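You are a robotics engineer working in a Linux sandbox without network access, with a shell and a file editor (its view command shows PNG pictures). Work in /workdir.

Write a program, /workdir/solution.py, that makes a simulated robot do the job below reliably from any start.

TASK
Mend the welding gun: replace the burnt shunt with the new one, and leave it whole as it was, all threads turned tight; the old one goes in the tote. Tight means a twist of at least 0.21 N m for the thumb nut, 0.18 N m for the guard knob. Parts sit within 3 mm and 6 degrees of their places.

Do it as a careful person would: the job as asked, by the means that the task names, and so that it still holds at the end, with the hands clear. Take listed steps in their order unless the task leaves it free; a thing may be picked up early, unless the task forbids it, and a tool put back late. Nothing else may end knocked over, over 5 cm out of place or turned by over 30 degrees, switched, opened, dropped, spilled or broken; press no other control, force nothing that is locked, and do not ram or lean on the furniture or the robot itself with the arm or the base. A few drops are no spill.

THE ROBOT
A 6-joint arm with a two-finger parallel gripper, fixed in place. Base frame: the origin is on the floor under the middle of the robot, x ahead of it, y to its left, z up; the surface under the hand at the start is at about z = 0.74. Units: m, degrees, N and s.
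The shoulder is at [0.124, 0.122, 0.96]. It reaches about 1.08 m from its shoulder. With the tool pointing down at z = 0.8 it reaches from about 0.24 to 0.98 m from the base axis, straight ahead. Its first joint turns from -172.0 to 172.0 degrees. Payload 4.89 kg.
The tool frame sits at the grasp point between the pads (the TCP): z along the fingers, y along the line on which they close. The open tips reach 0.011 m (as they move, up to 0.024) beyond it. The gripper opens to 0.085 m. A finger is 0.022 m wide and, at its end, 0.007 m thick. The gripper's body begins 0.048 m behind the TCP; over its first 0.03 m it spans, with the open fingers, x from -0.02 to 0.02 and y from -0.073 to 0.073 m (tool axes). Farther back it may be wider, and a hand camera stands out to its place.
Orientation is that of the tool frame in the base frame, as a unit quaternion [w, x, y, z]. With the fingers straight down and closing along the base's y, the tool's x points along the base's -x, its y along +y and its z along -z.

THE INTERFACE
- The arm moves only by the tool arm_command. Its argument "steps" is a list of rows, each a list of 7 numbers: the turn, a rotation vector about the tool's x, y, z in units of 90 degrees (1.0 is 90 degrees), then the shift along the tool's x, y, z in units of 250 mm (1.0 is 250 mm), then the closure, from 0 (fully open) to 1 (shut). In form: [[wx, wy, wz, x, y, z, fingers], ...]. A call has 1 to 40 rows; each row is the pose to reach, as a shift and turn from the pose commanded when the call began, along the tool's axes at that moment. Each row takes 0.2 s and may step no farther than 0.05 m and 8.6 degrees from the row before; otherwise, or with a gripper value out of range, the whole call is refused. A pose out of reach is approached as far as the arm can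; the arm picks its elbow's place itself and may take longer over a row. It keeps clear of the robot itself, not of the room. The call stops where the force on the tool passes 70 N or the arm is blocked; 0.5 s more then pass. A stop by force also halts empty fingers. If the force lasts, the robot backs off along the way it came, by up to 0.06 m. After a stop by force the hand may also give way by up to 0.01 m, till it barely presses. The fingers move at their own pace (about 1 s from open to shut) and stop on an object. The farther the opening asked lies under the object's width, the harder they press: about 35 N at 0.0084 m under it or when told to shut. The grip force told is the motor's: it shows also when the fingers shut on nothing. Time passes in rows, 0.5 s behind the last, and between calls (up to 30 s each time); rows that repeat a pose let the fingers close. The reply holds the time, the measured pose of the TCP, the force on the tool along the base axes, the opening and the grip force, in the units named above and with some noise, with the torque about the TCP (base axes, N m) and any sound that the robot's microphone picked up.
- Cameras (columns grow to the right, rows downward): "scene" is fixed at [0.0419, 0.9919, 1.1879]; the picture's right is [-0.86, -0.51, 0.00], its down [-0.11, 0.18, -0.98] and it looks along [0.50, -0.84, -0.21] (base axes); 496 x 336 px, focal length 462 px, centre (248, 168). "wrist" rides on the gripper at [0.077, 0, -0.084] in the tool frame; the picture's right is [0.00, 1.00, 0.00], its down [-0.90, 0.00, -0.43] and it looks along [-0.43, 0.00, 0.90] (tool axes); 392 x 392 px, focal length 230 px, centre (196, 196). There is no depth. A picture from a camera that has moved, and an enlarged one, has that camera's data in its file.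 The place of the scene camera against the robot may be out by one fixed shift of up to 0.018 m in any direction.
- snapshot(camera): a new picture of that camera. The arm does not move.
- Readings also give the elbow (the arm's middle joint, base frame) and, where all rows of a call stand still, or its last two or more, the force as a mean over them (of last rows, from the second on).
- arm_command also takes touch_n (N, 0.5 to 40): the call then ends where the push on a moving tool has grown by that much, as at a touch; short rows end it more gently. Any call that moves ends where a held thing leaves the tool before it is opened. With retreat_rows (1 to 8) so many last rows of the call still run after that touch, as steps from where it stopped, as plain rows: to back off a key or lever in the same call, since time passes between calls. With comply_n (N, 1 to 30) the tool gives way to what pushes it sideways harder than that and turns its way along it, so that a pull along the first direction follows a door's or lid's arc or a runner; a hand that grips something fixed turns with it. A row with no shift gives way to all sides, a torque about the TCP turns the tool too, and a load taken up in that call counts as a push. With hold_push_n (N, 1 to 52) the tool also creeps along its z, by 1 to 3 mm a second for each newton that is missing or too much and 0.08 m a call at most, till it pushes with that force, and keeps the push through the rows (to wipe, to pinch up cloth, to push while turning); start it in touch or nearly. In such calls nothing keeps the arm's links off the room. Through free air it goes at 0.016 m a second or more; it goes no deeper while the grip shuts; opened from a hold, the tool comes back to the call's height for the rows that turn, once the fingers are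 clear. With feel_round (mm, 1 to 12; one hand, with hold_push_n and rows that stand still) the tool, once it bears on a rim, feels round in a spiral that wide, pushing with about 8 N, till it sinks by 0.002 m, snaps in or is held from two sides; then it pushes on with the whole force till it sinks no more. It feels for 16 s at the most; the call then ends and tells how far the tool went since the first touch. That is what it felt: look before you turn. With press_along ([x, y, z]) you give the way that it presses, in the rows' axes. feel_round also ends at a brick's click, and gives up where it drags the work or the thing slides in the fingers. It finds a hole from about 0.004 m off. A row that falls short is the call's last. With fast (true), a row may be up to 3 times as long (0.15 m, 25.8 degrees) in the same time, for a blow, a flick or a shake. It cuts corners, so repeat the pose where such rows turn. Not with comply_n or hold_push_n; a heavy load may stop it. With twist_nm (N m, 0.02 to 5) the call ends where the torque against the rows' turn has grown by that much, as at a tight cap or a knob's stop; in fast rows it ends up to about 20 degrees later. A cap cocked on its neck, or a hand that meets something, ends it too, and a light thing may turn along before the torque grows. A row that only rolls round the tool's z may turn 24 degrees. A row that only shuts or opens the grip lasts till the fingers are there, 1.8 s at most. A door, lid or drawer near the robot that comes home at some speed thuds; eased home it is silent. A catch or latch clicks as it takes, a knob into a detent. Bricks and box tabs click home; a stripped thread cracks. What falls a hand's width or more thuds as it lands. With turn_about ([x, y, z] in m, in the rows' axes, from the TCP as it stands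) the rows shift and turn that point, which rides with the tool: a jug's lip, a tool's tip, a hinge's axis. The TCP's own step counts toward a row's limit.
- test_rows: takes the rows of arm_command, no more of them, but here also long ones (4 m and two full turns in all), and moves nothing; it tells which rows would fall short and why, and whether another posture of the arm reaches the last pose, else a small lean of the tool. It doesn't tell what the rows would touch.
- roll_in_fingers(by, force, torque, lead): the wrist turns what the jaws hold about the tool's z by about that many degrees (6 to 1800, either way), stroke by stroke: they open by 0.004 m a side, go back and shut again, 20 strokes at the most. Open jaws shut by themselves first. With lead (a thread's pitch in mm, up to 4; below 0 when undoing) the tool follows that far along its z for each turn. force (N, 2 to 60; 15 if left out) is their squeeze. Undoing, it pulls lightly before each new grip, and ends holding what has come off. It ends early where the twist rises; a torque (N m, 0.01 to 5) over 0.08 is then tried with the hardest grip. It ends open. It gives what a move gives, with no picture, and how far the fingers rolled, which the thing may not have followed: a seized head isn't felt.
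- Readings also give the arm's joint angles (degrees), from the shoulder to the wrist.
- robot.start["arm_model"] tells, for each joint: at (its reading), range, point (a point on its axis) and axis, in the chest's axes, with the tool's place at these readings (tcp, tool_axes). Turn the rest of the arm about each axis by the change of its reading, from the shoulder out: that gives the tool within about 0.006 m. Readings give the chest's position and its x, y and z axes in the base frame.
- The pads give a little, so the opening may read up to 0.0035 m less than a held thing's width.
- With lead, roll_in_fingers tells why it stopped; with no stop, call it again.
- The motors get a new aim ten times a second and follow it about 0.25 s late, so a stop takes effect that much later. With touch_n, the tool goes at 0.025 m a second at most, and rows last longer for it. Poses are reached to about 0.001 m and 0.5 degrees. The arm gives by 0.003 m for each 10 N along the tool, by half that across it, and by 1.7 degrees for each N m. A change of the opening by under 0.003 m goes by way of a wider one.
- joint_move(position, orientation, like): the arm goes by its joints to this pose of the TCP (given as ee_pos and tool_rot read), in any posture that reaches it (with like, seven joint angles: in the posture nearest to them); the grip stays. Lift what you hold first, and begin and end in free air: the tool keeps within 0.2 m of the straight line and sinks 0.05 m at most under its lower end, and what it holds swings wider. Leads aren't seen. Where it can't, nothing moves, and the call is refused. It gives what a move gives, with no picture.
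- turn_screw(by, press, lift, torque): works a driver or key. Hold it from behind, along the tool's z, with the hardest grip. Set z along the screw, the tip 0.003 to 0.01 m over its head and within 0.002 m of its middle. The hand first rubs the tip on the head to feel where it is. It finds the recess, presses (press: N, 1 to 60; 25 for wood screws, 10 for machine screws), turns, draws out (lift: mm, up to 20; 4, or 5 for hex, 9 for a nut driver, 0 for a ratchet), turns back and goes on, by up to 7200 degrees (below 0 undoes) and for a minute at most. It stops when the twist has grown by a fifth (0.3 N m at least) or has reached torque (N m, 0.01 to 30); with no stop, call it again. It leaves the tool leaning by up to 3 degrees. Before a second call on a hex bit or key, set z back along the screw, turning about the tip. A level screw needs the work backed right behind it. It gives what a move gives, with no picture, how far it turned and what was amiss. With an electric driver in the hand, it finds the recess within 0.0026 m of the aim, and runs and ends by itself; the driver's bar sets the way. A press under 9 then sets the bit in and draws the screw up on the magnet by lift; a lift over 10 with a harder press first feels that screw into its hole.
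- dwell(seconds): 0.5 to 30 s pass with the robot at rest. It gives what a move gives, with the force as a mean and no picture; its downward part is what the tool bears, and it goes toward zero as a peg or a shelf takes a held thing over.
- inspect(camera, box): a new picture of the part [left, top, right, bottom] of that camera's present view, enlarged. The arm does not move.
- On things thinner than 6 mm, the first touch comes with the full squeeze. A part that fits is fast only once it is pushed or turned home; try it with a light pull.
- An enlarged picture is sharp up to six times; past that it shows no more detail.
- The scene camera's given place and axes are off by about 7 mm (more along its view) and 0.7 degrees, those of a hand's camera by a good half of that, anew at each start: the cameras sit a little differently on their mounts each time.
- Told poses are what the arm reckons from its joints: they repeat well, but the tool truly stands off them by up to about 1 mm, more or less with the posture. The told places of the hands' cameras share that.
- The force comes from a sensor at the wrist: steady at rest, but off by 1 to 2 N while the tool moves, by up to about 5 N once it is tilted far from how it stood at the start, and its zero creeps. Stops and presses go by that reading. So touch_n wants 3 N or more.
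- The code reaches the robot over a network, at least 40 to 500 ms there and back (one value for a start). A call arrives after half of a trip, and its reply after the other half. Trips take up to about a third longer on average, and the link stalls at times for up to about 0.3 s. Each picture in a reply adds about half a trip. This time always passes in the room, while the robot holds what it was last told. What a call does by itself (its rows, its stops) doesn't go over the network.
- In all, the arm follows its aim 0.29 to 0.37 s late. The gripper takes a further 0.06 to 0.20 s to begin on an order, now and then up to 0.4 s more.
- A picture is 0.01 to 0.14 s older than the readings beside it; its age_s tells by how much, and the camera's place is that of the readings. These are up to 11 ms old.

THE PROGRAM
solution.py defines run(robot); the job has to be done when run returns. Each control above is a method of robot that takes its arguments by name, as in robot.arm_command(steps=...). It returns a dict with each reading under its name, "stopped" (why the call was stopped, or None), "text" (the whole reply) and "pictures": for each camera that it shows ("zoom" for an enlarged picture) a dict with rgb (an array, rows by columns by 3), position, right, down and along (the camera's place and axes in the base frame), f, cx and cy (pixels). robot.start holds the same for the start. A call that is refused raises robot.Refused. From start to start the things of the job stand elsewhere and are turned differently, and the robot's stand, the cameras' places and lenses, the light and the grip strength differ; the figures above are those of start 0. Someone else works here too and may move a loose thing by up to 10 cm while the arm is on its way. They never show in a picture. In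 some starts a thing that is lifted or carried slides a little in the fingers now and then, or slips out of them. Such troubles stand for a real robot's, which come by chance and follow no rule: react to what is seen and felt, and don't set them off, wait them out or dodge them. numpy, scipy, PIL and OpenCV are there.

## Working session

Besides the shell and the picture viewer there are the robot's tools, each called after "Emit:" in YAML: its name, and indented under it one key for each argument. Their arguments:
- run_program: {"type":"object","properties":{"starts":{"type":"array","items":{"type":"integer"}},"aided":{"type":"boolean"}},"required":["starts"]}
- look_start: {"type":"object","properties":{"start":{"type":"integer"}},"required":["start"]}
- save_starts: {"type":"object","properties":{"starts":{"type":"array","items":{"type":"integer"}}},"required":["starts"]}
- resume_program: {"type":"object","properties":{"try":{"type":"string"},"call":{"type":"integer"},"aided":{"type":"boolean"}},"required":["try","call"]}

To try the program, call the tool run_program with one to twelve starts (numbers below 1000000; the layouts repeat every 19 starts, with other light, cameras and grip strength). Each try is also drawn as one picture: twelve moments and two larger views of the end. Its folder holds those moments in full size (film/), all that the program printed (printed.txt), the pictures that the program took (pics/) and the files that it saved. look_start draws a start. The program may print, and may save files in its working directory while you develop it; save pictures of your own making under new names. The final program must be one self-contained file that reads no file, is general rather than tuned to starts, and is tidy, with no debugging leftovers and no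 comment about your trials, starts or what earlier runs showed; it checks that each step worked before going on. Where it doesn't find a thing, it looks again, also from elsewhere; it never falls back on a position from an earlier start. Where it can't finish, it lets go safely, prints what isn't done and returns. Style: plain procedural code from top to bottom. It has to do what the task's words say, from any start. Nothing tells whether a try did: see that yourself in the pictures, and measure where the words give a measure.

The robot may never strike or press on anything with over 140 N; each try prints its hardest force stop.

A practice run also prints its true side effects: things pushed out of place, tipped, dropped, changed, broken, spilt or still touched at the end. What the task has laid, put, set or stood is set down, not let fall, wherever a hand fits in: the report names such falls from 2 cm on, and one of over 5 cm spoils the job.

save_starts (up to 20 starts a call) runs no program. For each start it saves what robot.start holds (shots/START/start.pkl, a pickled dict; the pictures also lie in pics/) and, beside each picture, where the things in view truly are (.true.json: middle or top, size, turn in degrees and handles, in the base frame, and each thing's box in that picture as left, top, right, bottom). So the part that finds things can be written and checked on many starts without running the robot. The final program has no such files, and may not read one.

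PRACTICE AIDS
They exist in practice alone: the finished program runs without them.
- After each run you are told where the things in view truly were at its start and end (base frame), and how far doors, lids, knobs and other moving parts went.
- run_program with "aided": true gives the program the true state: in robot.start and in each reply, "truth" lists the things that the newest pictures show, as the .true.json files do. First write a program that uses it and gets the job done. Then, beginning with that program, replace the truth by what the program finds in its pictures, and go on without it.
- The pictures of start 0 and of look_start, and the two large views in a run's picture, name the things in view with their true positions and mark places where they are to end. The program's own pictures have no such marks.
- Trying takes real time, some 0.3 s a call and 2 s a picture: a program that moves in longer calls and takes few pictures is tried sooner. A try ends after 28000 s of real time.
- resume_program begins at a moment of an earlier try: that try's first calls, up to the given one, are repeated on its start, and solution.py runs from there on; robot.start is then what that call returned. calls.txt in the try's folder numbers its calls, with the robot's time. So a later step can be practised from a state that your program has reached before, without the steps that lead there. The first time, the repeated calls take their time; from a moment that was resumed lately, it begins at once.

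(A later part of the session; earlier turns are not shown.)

View /workdir/runs/035_start13/film.png

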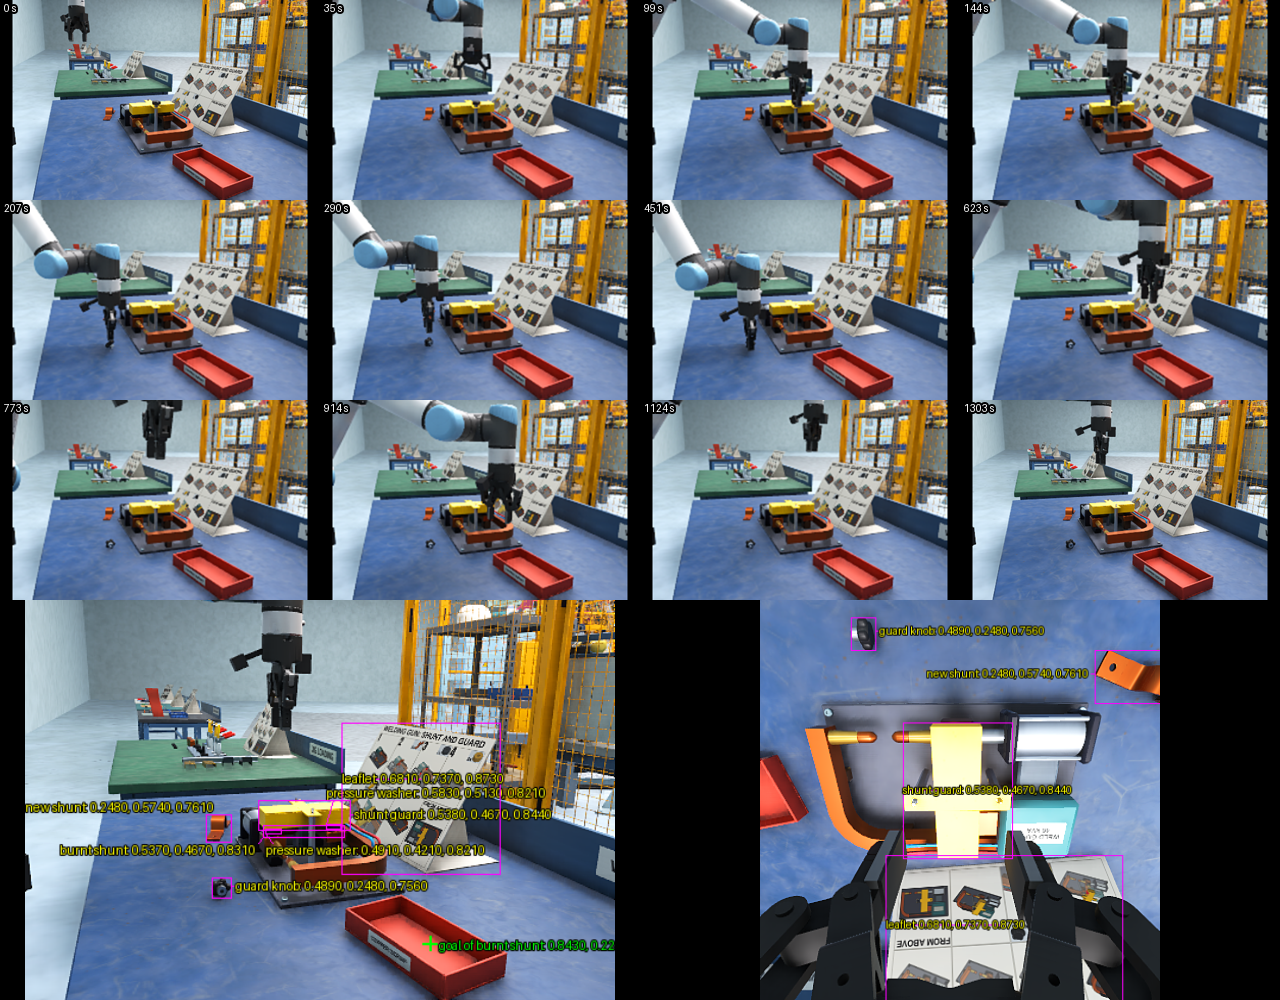

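```bash
cd /workdir; for s in 3; do grep -v "^   #" runs/035_start$s/log.txt | grep -v "STATE\|HOLD" | cut -c1-230 | sed -n 8,150p; done
```

```text
   @11 knob OK r0.012 free=False score0.87 sup0.94 vis1.00 merit1.82 next0.86 at[0.6594, -0.2028, 0.8609] h180.0 tl0.0 err([-0.6, -0.8, -0.1], -0.0, 0)
Done: take off the knob.
   @16 guard OK r0.012 free=False score0.90 sup1.00 vis0.92 merit1.98 next0.00 at[0.6593, -0.1507, 0.8279] h-180.0 tl0.0 err([-0.7, -0.7, -0.1], 0.0, 0)
Done: take off the guard.
   @21 front nut OK r0.012 free=False score0.97 sup1.00 vis1.00 merit1.97 next0.81 at[0.5945, -0.1508, 0.8259] h180.0 tl0.0 err([-0.5, -0.8, -0.1], -0.0, 0)
Done: take off the front nut.
   @26 rear nut OK r0.012 free=False score0.95 sup0.98 vis1.00 merit1.93 next0.79 at[0.7242, -0.1507, 0.8259] h180.0 tl0.0 err([-0.8, -0.7, -0.1], -0.0, 0)
Trying again: the rear nut slipped out of the fingers.
   LOCATE rear nut [([-0.244, -0.055, 0.005], [0.0, 0.0, -180.0]), ([-0.226, -0.031, 0.075], [0.0, 0.0, -180.0]), ([-0.089, 0.152, 0.075], [0.0, 0.0, -180.0])] TRUE [([-0.19, -0.24, 0.009], 18, 0), ([-0.251, -0.057, 0.009], 26, 0)
   @31 rear nut OK r0.025 free=True score0.98 sup1.00 vis1.00 merit1.98 next0.00 at[0.4084, -0.2091, 0.7365] h180.0 tl0.6 err([0.4, -1.1, -3.5], -26.0, 0)
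   @36 rear nut OK r0.012 free=False score0.98 sup1.00 vis1.00 merit1.98 next0.00 at[0.4076, -0.2092, 0.7399] h180.0 tl0.0 err([-0.4, -1.2, -0.1], -26.0, 0)
Done: take off the rear nut.
   @41 front washer OK r0.012 free=False score0.88 sup0.93 vis1.00 merit1.81 next1.11 at[0.5941, -0.1507, 0.8159] h180.0 tl0.0 err([-0.9, -0.7, -0.1], -0.0, 0)
Trying again: the front washer slipped out of the fingers.
   LOCATE front washer [([-0.169, -0.001, 0.005], [0.0, 0.0, -180.0]), ([0.095, -0.028, 0.085], [0.0, 0.0, -180.0]), ([0.125, -0.034, 0.045], [0.0, 0.0, -180.0])] TRUE [([-0.169, -0.0, 0.005], -18, 0)]
   @46 front washer OK r0.025 free=True score0.96 sup1.00 vis1.00 merit1.96 next0.00 at[0.4896, -0.1515, 0.7391] h180.0 tl0.3 err([-0.4, -0.5, -0.9], 18.0, 0)
   @51 front washer OK r0.012 free=False score0.93 sup1.00 vis1.00 merit1.93 next0.75 at[0.4894, -0.1516, 0.7399] h180.0 tl0.0 err([-0.6, -0.6, -0.1], 18.0, 0)
Done: take off the front washer.
   @56 rear washer OK r0.012 free=False score0.88 sup0.95 vis1.00 merit1.84 next0.96 at[0.7245, -0.1505, 0.8159] h180.0 tl0.0 err([-0.5, -0.5, -0.1], -0.0, 0)
Done: take off the rear washer.
   @61 burnt shunt OK r0.012 free=False score0.73 sup0.71 vis1.00 merit1.45 next0.00 at[0.6601, -0.1504, 0.8099] h-180.0 tl0.0 err([0.1, -0.4, -0.1], 0.0, 0)
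   @62 tote OK r0.120 free=False score0.48 sup0.91 vis0.50 merit1.88 next1.39 at[0.7849, -0.4701, 0.7399] h61.4 tl0.0 err([-3.1, -1.1, -0.1], 0.4, None)
   @63 burnt shunt OK r0.030 free=False score0.94 sup0.83 vis1.00 merit1.78 next0.91 at[0.7833, -0.4706, 0.7439] h61.4 tl0.0 err([-0.7, -0.6, -0.1], 0.4, 0)
Done: lay the burnt shunt in the tote.
   @68 new shunt OK r0.100 free=False score0.91 sup0.80 vis1.00 merit1.72 next0.91 at[0.6828, 0.1111, 0.7399] h-1.6 tl0.0 err([-0.2, -0.9, -0.1], 0.4, 0)
   @69 new shunt OK r0.012 free=True score0.81 sup0.87 vis0.94 merit1.73 next1.31 at[0.6577, -0.1499, 0.8534] h1.2 tl2.2 err([-1.3, 0.1, 0.4], 1.2, 0)
   @70 new shunt OK r0.006 free=True score0.70 sup0.87 vis1.00 merit1.57 next0.00 at[0.6602, -0.1511, 0.8106] h-0.3 tl1.3 err([-0.8, -0.1, 0.6], -0.3, 0)
Done: fit the new shunt.
   @75 rear washer OK r0.012 free=False score0.90 sup0.99 vis1.00 merit1.89 next0.83 at[0.7281, -0.0463, 0.8279] h-179.8 tl0.0 err([-0.9, -0.3, -0.1], 18.2, 0)
   @76 rear washer OK r0.012 free=True score0.81 sup1.00 vis0.78 merit2.00 next0.00 at[0.7251, -0.1513, 0.8467] h-179.9 tl0.3 err([-0.9, -1.3, -0.3], 18.1, 0)
   @77 rear washer OK r0.012 free=False score0.80 sup1.00 vis0.78 merit2.00 next0.73 at[0.7246, -0.1513, 0.8473] h-179.9 tl0.0 err([-1.4, -1.3, 0.3], 18.1, 0)
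   @78 rear washer OK r0.006 free=True score0.89 sup0.95 vis1.00 merit1.84 next0.00 at[0.7242, -0.1512, 0.8155] h180.0 tl0.0 err([-0.8, -0.2, -0.5], 18.0, 0)
Done: fit the rear washer.
   @83 front washer OK r0.012 free=False score0.94 sup1.00 vis1.00 merit1.94 next0.73 at[0.4898, -0.1517, 0.7399] h-180.0 tl0.0 err([-1.2, -0.7, -0.1], 18.0, 0)
DROP front washer at [-0.065 -0.     0.107]
Trying again: the front washer was let go on purpose.
   LOCATE front washer [([-0.121, 0.008, 0.005], [0.0, 0.0, -180.0]), ([-0.166, 0.02, 0.005], [0.0, 0.0, -180.0]), ([-0.076, -0.022, 0.1], [0.0, 0.0, -180.0])] TRUE [([-0.12, 0.004, 0.015], -1, 90)]
   @88 front washer NONE r0.025 free=True score0.62 sup0.46 vis1.00 merit1.08 next1.07 at[0.5392, -0.1462, 0.7527] h179.4 tl11.5 err([0.2, 0.8, 18.7], 0.4, 90)
   @89 front washer NONE no candidates
   @90 front washer NONE r0.025 free=True score0.47 sup0.23 vis1.00 merit0.70 next0.72 at[0.567, -0.1912, 0.8276] h180.0 tl2.0 err([28.0, -44.2, 93.6], 1.0, 90)
   @91 front washer NONE no candidates
   FETCH front washer merit -0.0054 tcp [-0.121, 0.008, 0.017] h -180 tilt 0 w 0.049 upright [0. 0.]
   @96 front washer OK r0.252 free=False score0.96 sup1.00 vis1.00 merit1.96 next0.95 at[0.5066, -0.1507, 0.7399] h180.0 tl0.0 err([-0.4, -0.7, -0.1], -37.0, 180)
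   @101 front washer OK r0.012 free=False score0.91 sup0.98 vis1.00 merit1.89 next1.00 at[0.5065, -0.1506, 0.7399] h180.0 tl0.0 err([-0.5, -0.6, -0.1], -37.0, 180)
Trying again: the front washer slipped out of the fingers.
   LOCATE front washer [([-0.143, -0.109, 0.005], [0.0, 0.0, -180.0]), ([-0.077, -0.001, 0.06], [0.0, 0.0, -180.0]), ([-0.149, 0.02, 0.005], [0.0, 0.0, -180.0])] TRUE [([-0.142, -0.11, 0.005], -180, 0)]
   @106 front washer OK r0.025 free=True score0.91 sup0.94 vis1.00 merit1.84 next0.00 at[0.5163, -0.2623, 0.7392] h180.0 tl0.5 err([-0.7, -1.3, -0.8], -0.0, 0)
   @111 front washer OK r0.012 free=False score0.91 sup0.97 vis1.00 merit1.88 next0.75 at[0.5161, -0.2622, 0.7399] h180.0 tl0.0 err([-0.9, -1.2, -0.1], -0.0, 0)
DROP front washer at [-0.104 -0.056  0.107]
Trying again: the front washer was let go on purpose.
   LOCATE front washer [([-0.195, -0.12, 0.005], [0.0, 0.0, -180.0]), ([-0.198, -0.057, 0.005], [0.0, 0.0, -180.0]), ([-0.192, -0.087, 0.085], [0.0, 0.0, -180.0])] TRUE [([-0.154, -0.116, 0.005], -143, 0), ([0.066, -0.0, 0.081], -
   @116 front washer NONE no candidates
   @117 front washer NONE r0.025 free=True score0.56 sup0.28 vis1.00 merit0.84 next0.91 at[0.4592, -0.2106, 0.7417] h180.0 tl3.1 err([-45.8, 56.4, 1.7], -37.0, 0)
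   @118 front washer NONE r0.025 free=True score0.54 sup0.24 vis1.00 merit0.79 next1.00 at[0.4453, -0.223, 0.8441] h178.6 tl28.5 err([-59.7, 44.0, 104.1], -38.4, 0)
   @119 front washer OK r0.025 free=True score0.93 sup0.95 vis1.00 merit1.88 next0.00 at[0.5045, -0.2672, 0.7393] h180.0 tl0.2 err([-0.5, -0.2, -0.7], -37.0, 0)
   @124 front washer OK r0.012 free=False score0.91 sup0.97 vis1.00 merit1.88 next0.72 at[0.5043, -0.2673, 0.7399] h180.0 tl0.0 err([-0.7, -0.3, -0.1], -37.0, 0)
DROP front washer at [-0.109 -0.058  0.107]
Trying again: the front washer was let go on purpose.
   LOCATE front washer [([-0.141, -0.092, 0.005], [0.0, 0.0, -180.0]), ([-0.087, -0.008, 0.1], [0.0, 0.0, -180.0]), ([0.069, -0.044, 0.11], [0.0, 0.0, -180.0])] TRUE [([-0.142, -0.101, 0.005], -138, 0), ([0.066, -0.0, 0.081], -18,
   @129 front washer OK r0.025 free=True score0.93 sup0.95 vis1.00 merit1.88 next0.00 at[0.5163, -0.2526, 0.7392] h180.0 tl0.3 err([-0.7, -0.6, -0.8], -42.0, 0)
   @134 front washer OK r0.012 free=False score0.91 sup0.99 vis1.00 merit1.90 next1.00 at[0.5161, -0.2527, 0.7399] h180.0 tl0.0 err([-0.9, -0.7, -0.1], -42.0, 0)
DROP front washer at [-0.104 -0.051  0.107]
Trying again: the front washer was let go on purpose.
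   LOCATE front washer [([0.048, 0.002, 0.145], [0.0, 0.0, -180.0]), ([0.081, -0.031, 0.105], [0.0, 0.0, -180.0]), ([0.111, -0.022, 0.065], [0.0, 0.0, -180.0])] TRUE [([-0.141, -0.1, 0.005], -118, 0), ([0.066, -0.0, 0.081], -18, 0
   @139 front washer NONE r0.025 free=True score0.57 sup0.36 vis1.00 merit0.94 next0.99 at[0.7149, -0.1511, 0.8571] h-179.4 tl13.7 err([-10.1, -0.1, 41.1], 18.6, 0)
   @140 front washer OK r0.025 free=True score0.62 sup0.63 vis1.00 merit1.25 next1.20 at[0.723, -0.1575, 0.839] h179.1 tl15.5 err([-2.0, -6.5, 23.0], 17.1, 0)
   @141 front washer NONE no candidates
   @142 front washer OK r0.025 free=True score0.92 sup0.94 vis1.00 merit1.86 next0.00 at[0.5179, -0.2513, 0.739] h180.0 tl0.4 err([-0.1, -0.3, -1.0], -62.0, 0)
   @147 front washer OK r0.012 free=False score0.92 sup1.00 vis1.00 merit1.92 next0.76 at[0.5178, -0.2516, 0.7399] h180.0 tl0.0 err([-0.2, -0.6, -0.1], -62.0, 0)
   @148 front washer OK r0.012 free=True score0.81 sup0.99 vis0.81 merit1.98 next0.00 at[0.5944, -0.1517, 0.8466] h-179.9 tl0.4 err([-0.6, -0.7, -0.4], -31.9, 0)
   @149 front washer OK r0.012 free=False score0.80 sup0.99 vis0.81 merit1.98 next0.00 at[0.5939, -0.1517, 0.8472] h-179.9 tl0.0 err([-1.1, -0.7, 0.2], -31.9, 0)
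   @150 front washer OK r0.006 free=True score0.91 sup0.95 vis1.00 merit1.86 next1.18 at[0.5951, -0.1512, 0.8157] h180.0 tl0.3 err([-0.9, -1.2, -0.3], -32.0, 0)
Done: fit the front washer.
   @155 rear nut OK r0.012 free=False score0.98 sup1.00 vis1.00 merit1.98 next0.00 at[0.3893, -0.2115, 0.7399] h180.0 tl0.0 err([-0.7, -0.5, -0.1], 5.0, 0)
   @156 rear nut OK r0.012 free=True score0.80 sup1.00 vis0.78 merit2.00 next0.00 at[0.7238, -0.1521, 0.8473] h-179.8 tl1.0 err([-1.2, -1.1, 0.3], 19.2, 0)
   @157 rear nut OK r0.012 free=False score0.80 sup0.98 vis0.78 merit1.98 next0.00 at[0.7239, -0.1521, 0.8475] h-179.8 tl0.0 err([-1.1, -1.1, 0.5], 19.2, 0)
   @158 rear nut OK r0.006 free=True score0.93 sup1.00 vis1.00 merit1.93 next0.86 at[0.7253, -0.1506, 0.8242] h180.0 tl0.1 err([0.3, -0.6, -1.8], 56.0, 0)
Done: fit the rear nut.
   @163 front nut OK r0.012 free=False score0.98 sup0.98 vis1.00 merit1.96 next0.00 at[0.4681, -0.3918, 0.7399] h180.0 tl0.0 err([-0.9, -0.8, -0.1], -18.0, 0)
Trying again: the front nut slipped out of the fingers.
   LOCATE front nut [([-0.212, -0.064, 0.015], [0.0, 0.0, -180.0]), ([-0.233, -0.034, 0.01], [0.0, 0.0, -180.0]), ([-0.188, -0.046, 0.005], [0.0, 0.0, -180.0])] TRUE [([-0.21, -0.064, 0.009], 51, 0), ([0.066, 0.001, 0.095], -56, 0
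   @168 front nut OK r0.025 free=True score0.98 sup1.00 vis1.00 merit1.98 next0.00 at[0.4483, -0.2155, 0.7369] h180.0 tl0.1 err([-0.7, -0.5, -3.1], -51.0, 0)
   @173 front nut OK r0.012 free=False score0.98 sup1.00 vis1.00 merit1.98 next0.00 at[0.4479, -0.2154, 0.7399] h180.0 tl0.0 err([-1.1, -0.4, -0.1], -51.0, 0)
   @174 front nut OK r0.012 free=True score0.80 sup1.00 vis0.79 merit2.00 next0.00 at[0.5939, -0.1522, 0.8469] h179.9 tl0.4 err([-0.1, -0.2, -0.1], -52.1, 1)
   @175 front nut OK r0.012 free=False score0.80 sup0.99 vis0.78 merit1.99 next0.00 at[0.5935, -0.1522, 0.8475] h179.9 tl0.0 err([-0.5, -0.2, 0.5], -52.1, 1)
   @176 front nut OK r0.006 free=True score0.92 sup1.00 vis1.00 merit1.92 next0.90 at[0.5953, -0.1507, 0.8241] h180.0 tl0.1 err([0.3, -0.7, -1.9], -17.0, 0)
Done: fit the front nut.
   @181 guard OK r0.100 free=False score0.91 sup0.92 vis0.92 merit1.92 next1.11 at[0.3885, -0.0116, 0.7399] h-179.7 tl0.0 err([-0.5, -0.6, -0.1], 0.3, 0)
   @182 guard OK r0.012 free=True score0.57 sup0.89 vis0.64 merit1.79 next1.00 at[0.6595, -0.1512, 0.8564] h179.6 tl0.2 err([-0.5, -0.2, 0.4], -0.4, 0)
   @183 guard OK r0.006 free=True score0.90 sup1.00 vis0.92 merit1.98 next0.00 at[0.6591, -0.1515, 0.8274] h-180.0 tl0.1 err([0.1, -0.5, -0.6], 0.0, 0)
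Done: fit the guard.
   @188 knob NONE no candidates
   @189 knob NONE r0.252 free=False score0.65 sup0.79 vis1.00 merit1.44 next1.00 at[0.4213, -0.1823, 0.7399] h-179.9 tl0.0 err([0.3, -0.3, -0.1], 1.1, 0)
   @190 knob NONE r0.384 free=False score0.60 sup0.65 vis1.00 merit1.26 next1.29 at[0.4213, -0.1823, 0.7399] h-179.9 tl0.0 err([0.3, -0.3, -0.1], 1.1, 0)
   @191 knob NONE r0.360 free=False score0.66 sup0.68 vis1.00 merit1.34 next1.15 at[0.4213, -0.1831, 0.7399] h-179.9 tl0.0 err([0.3, -1.1, -0.1], 1.1, 0)
   @192 knob NONE r0.360 free=False score0.57 sup0.71 vis1.00 merit1.28 next1.15 at[0.421, -0.1824, 0.7399] h-179.9 tl0.0 err([0.0, -0.4, -0.1], 1.1, 0)
   @193 knob NONE r0.384 free=False score0.53 sup0.40 vis1.00 merit0.93 next1.08 at[0.7515, -0.4961, 0.7399] h-179.9 tl0.0 err([330.5, -314.1, -0.1], 1.1, 0)
   @194 knob NONE r0.384 free=False score0.56 sup0.49 vis1.00 merit1.05 next1.21 at[0.6586, -0.1172, 0.7399] h-179.9 tl0.0 err([237.6, 64.8, -0.1], 1.1, 0)
   @195 knob NONE r0.360 free=False score0.52 sup0.33 vis1.00 merit0.85 next1.14 at[0.1758, -0.142, 0.7399] h-179.9 tl0.0 err([-245.2, 40.0, -0.1], 1.1, 0)
Trying again: the knob is not where it was.
   LOCATE knob [([0.108, 0.033, 0.05], [0.0, 0.0, -180.0]), ([-0.081, -0.024, 0.145], [0.0, 0.0, -180.0]), ([0.078, 0.03, 0.095], [0.0, 0.0, -180.0])] TRUE [([-0.238, -0.031, 0.011], -1, 0)]
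   @200 knob NONE no candidates
   @201 knob NONE r0.025 free=True score0.49 sup0.29 vis1.00 merit0.78 next0.83 at[0.5411, -0.1922, 0.931] h177.1 tl48.1 err([120.1, -10.2, 191.0], -1.9, 0)
   @202 knob NONE no candidates
   @203 knob NONE no candidates
   FETCH knob merit -0.0338 tcp [0.108, 0.033, 0.062] h 150 tilt 0 w 0.053000000000000005 upright [0. 0.]
   @208 knob NONE r0.252 free=False score0.65 sup0.61 vis1.00 merit1.26 next0.87 at[0.4208, -0.1828, 0.7399] h-179.9 tl0.0 err([-0.2, -0.8, -0.1], 1.1, 0)
   @209 knob NONE r0.384 free=False score0.61 sup0.67 vis1.00 merit1.27 next1.25 at[0.4215, -0.182, 0.7399] h-179.9 tl0.0 err([0.5, -0.0, -0.1], 1.1, 0)
   @210 knob NONE r0.360 free=False score0.61 sup0.67 vis1.00 merit1.27 next1.06 at[0.4216, -0.183, 0.7399] h-179.9 tl0.0 err([0.6, -1.0, -0.1], 1.1, 0)
   @211 knob NONE r0.360 free=False score0.55 sup0.64 vis1.00 merit1.19 next1.09 at[0.4203, -0.1829, 0.7399] h-179.9 tl0.0 err([-0.7, -0.9, -0.1], 1.1, 0)
   @212 knob NONE r0.384 free=False score0.58 sup0.46 vis1.00 merit1.04 next1.05 at[0.6647, -0.1321, 0.7399] h-179.9 tl0.0 err([243.7, 49.9, -0.1], 1.1, 0)
   @213 knob NONE r0.384 free=False score0.56 sup0.61 vis1.00 merit1.18 next1.21 at[0.4209, -0.1836, 0.7399] h-179.9 tl0.0 err([-0.1, -1.6, -0.1], 1.1, 0)
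   @214 knob NONE r0.360 free=False score0.57 sup0.65 vis1.00 merit1.23 next0.81 at[0.5816, -0.3357, 0.7399] h-179.9 tl0.0 err([160.6, -153.7, -0.1], 1.1, 0)
Trying again: the hand met something on its way.
   LOCATE knob [([-0.066, -0.054, 0.06], [0.0, 0.0, -180.0]), ([-0.081, 0.006, 0.06], [0.0, 0.0, -180.0]), ([-0.084, 0.12, 0.05], [0.0, 0.0, -180.0])] TRUE [([-0.238, -0.031, 0.011], -1, 0)]
   @219 knob NONE r0.025 free=True score0.46 sup0.24 vis1.00 merit0.70 next0.64 at[0.6095, -0.1929, 0.7875] h179.7 tl10.9 err([188.5, -10.9, 47.5], 0.7, 0)
   @220 knob NONE r0.025 free=True score0.42 sup0.33 vis1.00 merit0.76 next0.72 at[0.5406, -0.1509, 0.8786] h-179.7 tl51.0 err([119.6, 31.1, 138.6], 1.3, 0)
   @221 knob NONE no candidates
   @222 knob NONE no candidates
   FETCH knob merit 0.0001 tcp [-0.066, -0.054, 0.072] h -120 tilt 0 w 0.053000000000000005 upright [0. 0.]
   @227 knob NONE r0.252 free=False score0.69 sup0.68 vis1.00 merit1.37 next1.06 at[0.4211, -0.1826, 0.7399] h-179.9 tl0.0 err([0.1, -0.6, -0.1], 1.1, 0)
   @228 knob NONE r0.384 free=False score0.60 sup0.69 vis1.00 merit1.30 next1.14 at[0.4214, -0.1824, 0.7399] h-179.9 tl0.0 err([0.4, -0.4, -0.1], 1.1, 0)
   @229 knob NONE r0.360 free=False score0.66 sup0.72 vis1.00 merit1.38 next0.88 at[0.4211, -0.1831, 0.7399] h-179.9 tl0.0 err([0.1, -1.1, -0.1], 1.1, 0)
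   @230 knob NONE r0.360 free=False score0.57 sup0.68 vis1.00 merit1.25 next1.12 at[0.4206, -0.1825, 0.7399] h-179.9 tl0.0 err([-0.4, -0.5, -0.1], 1.1, 0)
   @231 knob NONE r0.384 free=False score0.53 sup0.29 vis1.00 merit0.82 next1.01 at[0.7547, -0.4918, 0.7399] h-179.9 tl0.0 err([333.7, -309.8, -0.1], 1.1, 0)
   @232 knob NONE r0.384 free=False score0.59 sup0.50 vis1.00 merit1.09 next1.18 at[0.6632, -0.119, 0.7399] h-179.9 tl0.0 err([242.2, 63.0, -0.1], 1.1, 0)
   @233 knob NONE r0.360 free=False score0.50 sup0.31 vis1.00 merit0.80 next1.21 at[0.1757, -0.1414, 0.7399] h-179.9 tl0.0 err([-245.3, 40.6, -0.1], 1.1, 0)
Trying again: the fingers met something beside the knob.
   LOCATE knob [([-0.078, -0.033, 0.095], [0.0, 0.0, -180.0]), ([-0.06, 0.015, 0.005], [0.0, 0.0, -180.0]), ([-0.087, 0.0, 0.085], [0.0, 0.0, -180.0])] TRUE [([-0.238, -0.031, 0.011], -1, 0)]
   @238 knob NONE r0.025 free=True score0.47 sup0.21 vis1.00 merit0.68 next0.77 at[0.6026, -0.1891, 0.8318] h180.0 tl0.4 err([181.6, -7.1, 91.8], 1.0, 0)
   @239 knob NONE no candidates
   @240 knob NONE r0.025 free=True score0.41 sup0.35 vis1.00 merit0.76 next0.00 at[0.5621, -0.124, 0.7933] h180.0 tl0.5 err([141.1, 58.0, 53.3], 1.0, 0)
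   @241 knob NONE no candidates
   FETCH knob merit 0.0088 tcp [-0.078, -0.033, 0.107] h -150 tilt 0 w 0.053000000000000005 upright [0. 0.]
   @246 knob NONE r0.252 free=False score0.65 sup0.75 vis1.00 merit1.40 next0.91 at[0.4206, -0.1822, 0.7399] h-179.9 tl0.0 err([-0.4, -0.2, -0.1], 1.1, 0)
   @247 knob NONE r0.384 free=False score0.64 sup0.58 vis1.00 merit1.22 next1.35 at[0.4211, -0.1826, 0.7399] h-179.9 tl0.0 err([0.1, -0.6, -0.1], 1.1, 0)
   @248 knob NONE r0.360 free=False score0.63 sup0.69 vis1.00 merit1.32 next1.00 at[0.4214, -0.1832, 0.7399] h-179.9 tl0.0 err([0.4, -1.2, -0.1], 1.1, 0)
   @249 knob NONE r0.360 free=False score0.54 sup0.65 vis1.00 merit1.19 next1.00 at[0.4205, -0.1825, 0.7399] h-179.9 tl0.0 err([-0.5, -0.5, -0.1], 1.1, 0)
   @250 knob NONE r0.384 free=False score0.52 sup0.47 vis1.00 merit0.99 next1.02 at[0.7527, -0.1626, 0.7399] h-179.9 tl0.0 err([331.7, 19.4, -0.1], 1.1, 0)
   @251 knob NONE r0.384 free=False score0.58 sup0.51 vis1.00 merit1.09 next1.22 at[0.6651, -0.1193, 0.7399] h-179.9 tl0.0 err([244.1, 62.7, -0.1], 1.1, 0)
   @252 knob NONE r0.360 free=False score0.52 sup0.60 vis1.00 merit1.12 next0.84 at[0.5813, -0.3342, 0.7399] h-179.9 tl0.0 err([160.3, -152.2, -0.1], 1.1, 0)
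Trying again: the fingers met something beside the knob.
   LOCATE knob [([-0.069, 0.03, 0.085], [0.0, 0.0, -180.0]), ([0.066, 0.147, 0.085], [0.0, 0.0, -180.0]), ([-0.039, 0.024, 0.005], [0.0, 0.0, -180.0])] TRUE [([-0.238, -0.031, 0.011], -1, 0)]
```

View /workdir/runs/035_start3/film.png

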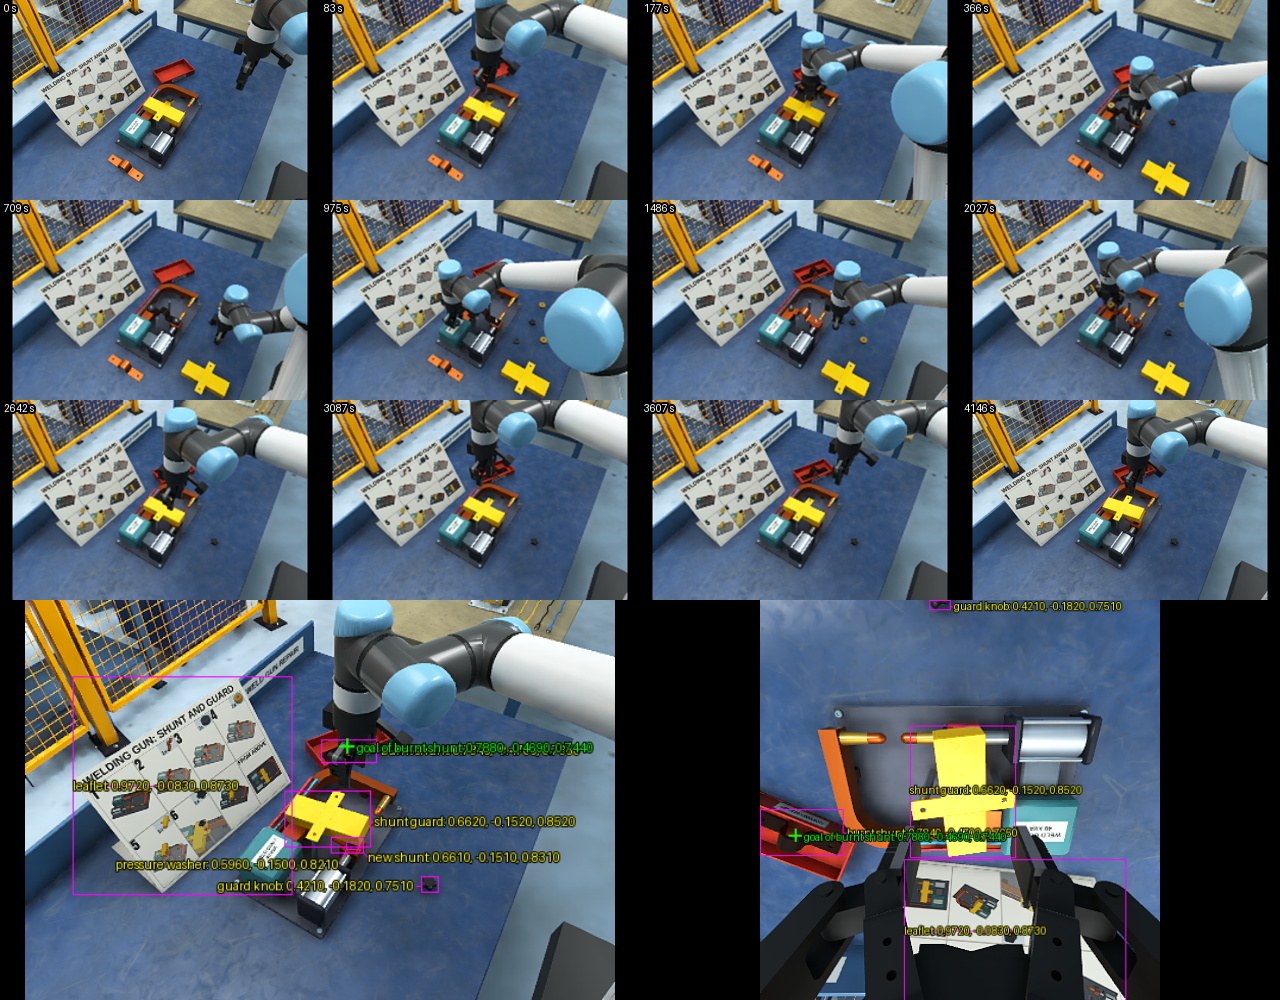

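```bash
cd /workdir; for s in 6; do grep -v "^   #" runs/035_start$s/log.txt | grep -v "STATE\|HOLD" | cut -c1-260 | sed -n '/take off the rear washer/,$p' | head -70; done; echo; grep -v "^   #" runs/035_start6/log.txt | grep "front nut\|rear nut" | head -8 | cut -c1-200
```

```text
Done: take off the rear washer.
   @41 burnt shunt OK r0.012 free=False score0.66 sup0.75 vis0.89 merit1.49 next0.00 at[0.6095, -0.0515, 0.8099] h-180.0 tl0.0 err([-0.5, -1.5, -0.1], 0.0, 0)
   @42 tote OK r0.120 free=False score0.48 sup0.62 vis0.50 merit1.58 next1.28 at[0.8047, -0.2958, 0.7399] h61.3 tl0.0 err([-3.3, -0.8, -0.1], 0.3, None)
   @43 burnt shunt OK r0.030 free=False score0.94 sup0.84 vis1.00 merit1.78 next0.96 at[0.8038, -0.296, 0.7439] h61.3 tl0.0 err([-0.2, -1.0, -0.1], 0.3, 0)
Done: lay the burnt shunt in the tote.
   @48 new shunt OK r0.100 free=False score0.87 sup0.89 vis0.90 merit1.86 next1.11 at[0.6457, 0.1826, 0.7399] h0.7 tl0.0 err([0.7, -0.4, -0.1], -0.3, 0)
   @49 new shunt OK r0.012 free=True score0.80 sup0.99 vis0.93 merit1.85 next1.25 at[0.6104, -0.0525, 0.8531] h0.3 tl0.7 err([-0.6, -1.5, 0.1], 0.3, 1)
   @50 new shunt OK r0.006 free=True score0.72 sup0.80 vis0.91 merit1.59 next0.00 at[0.6104, -0.051, 0.8112] h-0.8 tl1.3 err([-0.6, -1.0, 1.2], 0.2, 0)
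Done: fit the new shunt.
   @55 rear washer OK r0.012 free=False score0.91 sup0.96 vis1.00 merit1.87 next0.84 at[0.6788, 0.054, 0.8279] h180.0 tl0.0 err([0.8, -1.0, -0.1], 16.0, 0)
   @56 rear washer OK r0.012 free=True score0.81 sup0.99 vis0.78 merit1.99 next0.00 at[0.6753, -0.0514, 0.8475] h179.7 tl0.4 err([0.3, -0.4, -0.5], 16.7, 0)
   @57 rear washer OK r0.012 free=False score0.80 sup1.00 vis0.77 merit2.00 next0.00 at[0.6752, -0.0515, 0.8475] h179.7 tl0.0 err([0.2, -0.5, -0.5], 16.7, 0)
   @58 rear washer OK r0.006 free=True score0.91 sup0.95 vis1.00 merit1.86 next0.00 at[0.6754, -0.0509, 0.8156] h179.9 tl0.5 err([0.4, -0.9, -0.4], 16.9, 0)
Done: fit the rear washer.
   @63 front washer OK r0.012 free=False score0.90 sup0.91 vis1.00 merit1.81 next0.78 at[0.4405, -0.0512, 0.7399] h179.7 tl0.0 err([0.5, -1.2, -0.1], 15.7, 0)
DROP front washer at [-0.17   0.     0.108]
Trying again: the front washer was let go on purpose.
   LOCATE front washer [([-0.079, 0.011, 0.06], [0.0, 0.0, -180.0])] TRUE [([-0.171, 0.001, 0.005], -28, 0)]
   @68 front washer NONE r0.025 free=True score0.48 sup0.31 vis1.00 merit0.79 next1.00 at[0.5396, -0.0151, 0.7858] h179.9 tl1.9 err([100.6, 34.9, 45.8], 27.9, 0)
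   @69 front washer OK r0.025 free=True score0.99 sup1.00 vis1.00 merit1.99 next0.00 at[0.4386, -0.0509, 0.7394] h179.7 tl0.4 err([-0.4, -0.9, -0.6], 27.7, 0)
   @74 front washer OK r0.012 free=False score0.91 sup0.91 vis1.00 merit1.82 next1.00 at[0.439, -0.051, 0.7399] h179.7 tl0.0 err([-0.0, -1.0, -0.1], 27.7, 0)
   @75 front washer OK r0.012 free=True score0.81 sup1.00 vis0.80 merit2.00 next0.00 at[0.5451, -0.0512, 0.8475] h179.9 tl0.1 err([0.1, -1.2, -0.5], 57.9, 0)
   @76 front washer OK r0.012 free=False score0.79 sup1.00 vis0.79 merit2.00 next0.00 at[0.5451, -0.0512, 0.8475] h179.9 tl0.0 err([0.1, -1.2, -0.5], 57.9, 0)
   @77 front washer OK r0.006 free=True score0.90 sup0.97 vis1.00 merit1.88 next1.06 at[0.5453, -0.0511, 0.8159] h179.9 tl0.3 err([0.3, -1.1, -0.1], 57.9, 0)
Done: fit the front washer.
   @82 rear nut OK r0.012 free=False score0.98 sup1.00 vis1.00 merit1.98 next0.00 at[0.4206, 0.1885, 0.7399] h180.0 tl0.0 err([0.6, -0.5, -0.1], -18.0, 0)
DROP rear nut at [0.009 0.053 0.15 ]
Trying again: the rear nut was let go on purpose.
   LOCATE rear nut [([-0.181, 0.125, 0.005], [0.0, 0.0, -180.0]), ([-0.211, 0.119, 0.01], [0.0, 0.0, -180.0]), ([0.072, -0.049, 0.12], [0.0, 0.0, -180.0])] TRUE [([-0.199, 0.121, 0.009], 10, 0), ([-0.192, 0.246, 0.014], -76, 90)]
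   @87 rear nut OK r0.025 free=True score0.91 sup0.99 vis1.00 merit1.90 next0.00 at[0.4117, 0.0689, 0.7371] h179.9 tl0.2 err([0.7, -1.1, -2.9], -10.1, 0)
   @92 rear nut NONE no candidates
   @93 rear nut OK r0.012 free=True score0.76 sup0.98 vis0.75 merit1.98 next0.00 at[0.6729, -0.0515, 0.8492] h-179.7 tl2.8 err([-2.1, -0.5, 2.2], 19.3, 1)
   @94 rear nut OK r0.006 free=True score0.93 sup1.00 vis1.00 merit1.93 next0.93 at[0.6762, -0.0511, 0.8243] h179.9 tl0.0 err([1.2, -1.1, -1.7], 59.9, 0)
Done: fit the rear nut.
   @99 front nut NONE no candidates
   @100 front nut NONE r0.252 free=False score0.51 sup0.56 vis1.00 merit1.07 next1.05 at[0.4179, 0.1961, 0.7399] h-180.0 tl0.0 err([-1.1, 1.1, -0.1], 76.0, 90)
   @101 front nut NONE r0.384 free=False score0.61 sup0.58 vis1.00 merit1.20 next0.90 at[0.4169, 0.1971, 0.7399] h-180.0 tl0.0 err([-2.1, 2.1, -0.1], 76.0, 90)
   @102 front nut NONE r0.360 free=False score0.56 sup0.50 vis1.00 merit1.06 next0.00 at[0.4157, 0.1997, 0.7399] h-180.0 tl0.0 err([-3.3, 4.7, -0.1], 76.0, 90)
   @103 front nut NONE r0.360 free=False score0.51 sup0.45 vis1.00 merit0.97 next1.02 at[0.4198, 0.2008, 0.7399] h-180.0 tl0.0 err([0.8, 5.8, -0.1], 76.0, 90)
   @104 front nut NONE r0.384 free=False score0.52 sup0.37 vis0.93 merit0.93 next0.86 at[0.7535, -0.1933, 0.7399] h-180.0 tl0.0 errNone
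   @105 front nut NONE r0.384 free=False score0.56 sup0.66 vis1.00 merit1.21 next0.83 at[0.419, 0.1987, 0.7399] h-180.0 tl0.0 err([-0.0, 3.7, -0.1], 76.0, 90)
   @106 front nut NONE no candidates
Trying again: the front nut is not where it was.
   LOCATE front nut [([-0.08, 0.002, 0.065], [0.0, 0.0, -180.0]), ([0.085, 0.053, 0.095], [0.0, 0.0, -180.0]), ([0.148, -0.042, 0.005], [0.0, 0.0, -180.0])] TRUE [([-0.192, 0.246, 0.014], -76, 90)]
   @111 front nut OK r0.025 free=True score0.55 sup0.90 vis1.00 merit1.45 next0.00 at[0.5436, -0.051, 0.8165] h179.9 tl1.5 err([124.6, -246.0, 76.5], 75.9, 90)
   @116 front nut OK r0.012 free=False score0.55 sup0.69 vis1.00 merit1.25 next0.00 at[0.5407, -0.0509, 0.8159] h179.9 tl0.0 errNone
   @117 front nut OK r0.012 free=True score0.50 sup1.00 vis0.81 merit1.62 next0.00 at[0.547, -0.0513, 0.8436] h180.0 tl0.5 errNone
Trying again: the front nut did not take on its thread.
   @122 front nut OK r0.012 free=False score0.53 sup0.75 vis1.00 merit1.28 next0.00 at[0.4191, 0.0696, 0.7399] h179.8 tl0.0 err([0.1, -125.4, -0.1], 75.8, 90)
Trying again: the front nut slipped out of the fingers.
   LOCATE front nut [([-0.197, 0.164, 0.005], [0.0, 0.0, -180.0]), ([-0.17, 0.128, 0.005], [0.0, 0.0, -180.0]), ([-0.2, 0.134, 0.055], [0.0, 0.0, -180.0])] TRUE [([-0.192, 0.246, 0.014], -76, 90)]
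   @127 front nut OK r0.025 free=True score0.68 sup1.00 vis1.00 merit1.68 next0.00 at[0.4133, 0.1131, 0.7433] h179.9 tl0.7 err([-5.7, -81.9, 3.3], 75.9, 90)
   @132 front nut NONE r0.012 free=False score0.48 sup0.70 vis1.00 merit1.19 next0.00 at[0.4097, 0.1128, 0.7399] h179.9 tl0.0 err([-9.3, -82.2, -0.1], 75.9, 90)
   @133 front nut OK r0.012 free=True score0.50 sup1.00 vis0.81 merit1.62 next0.00 at[0.5429, -0.0516, 0.8435] h-180.0 tl0.6 err([123.9, -246.6, 103.5], 76.0, 90)
Trying again: the fingers shut to 7 mm, which is not the front nut.
   @134 front nut NONE no candidates
Trying again: the front nut is not where it was.
   @135 front nut NONE no candidates
Trying again: the front nut is not where it was.
   @136 front nut NONE no candidates
Trying again: the front nut is not where it was.
   @137 front nut NONE no candidates
Trying again: the front nut is not where it was.
   @138 front nut NONE no candidates
Trying again: the front nut is not where it was.
   @139 front nut NONE no candidates
Trying again: the front nut is not where it was.
   @140 front nut NONE no candidates
Trying again: the front nut is not where it was.
   @141 front nut NONE no candidates

   @21 front nut OK r0.012 free=False score0.96 sup0.97 vis1.00 merit1.94 next0.81 at[0.5455, -0.0509, 0.8259] h179.9 tl0.0 err([0.5, -0.9, -0.1], -0.1, 0)
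Done: take off the front nut.
   @26 rear nut OK r0.012 free=False score0.95 sup0.98 vis1.00 merit1.93 next0.79 at[0.6753, -0.051, 0.8259] h179.9 tl0.0 err([0.3, -1.0, -0.1], -0.1, 0)
Done: take off the rear nut.
   @82 rear nut OK r0.012 free=False score0.98 sup1.00 vis1.00 merit1.98 next0.00 at[0.4206, 0.1885, 0.7399] h180.0 tl0.0 err([0.6, -0.5, -0.1], -18.0, 0)
DROP rear nut at [0.009 0.053 0.15 ]
Trying again: the rear nut was let go on purpose.
   LOCATE rear nut [([-0.181, 0.125, 0.005], [0.0, 0.0, -180.0]), ([-0.211, 0.119, 0.01], [0.0, 0.0, -180.0]), ([0.072, -0.049, 0.12], [0.0, 0.0, -180.0])] TRUE [([-0.199, 0.121, 0.009], 10, 0), ([-0.
```

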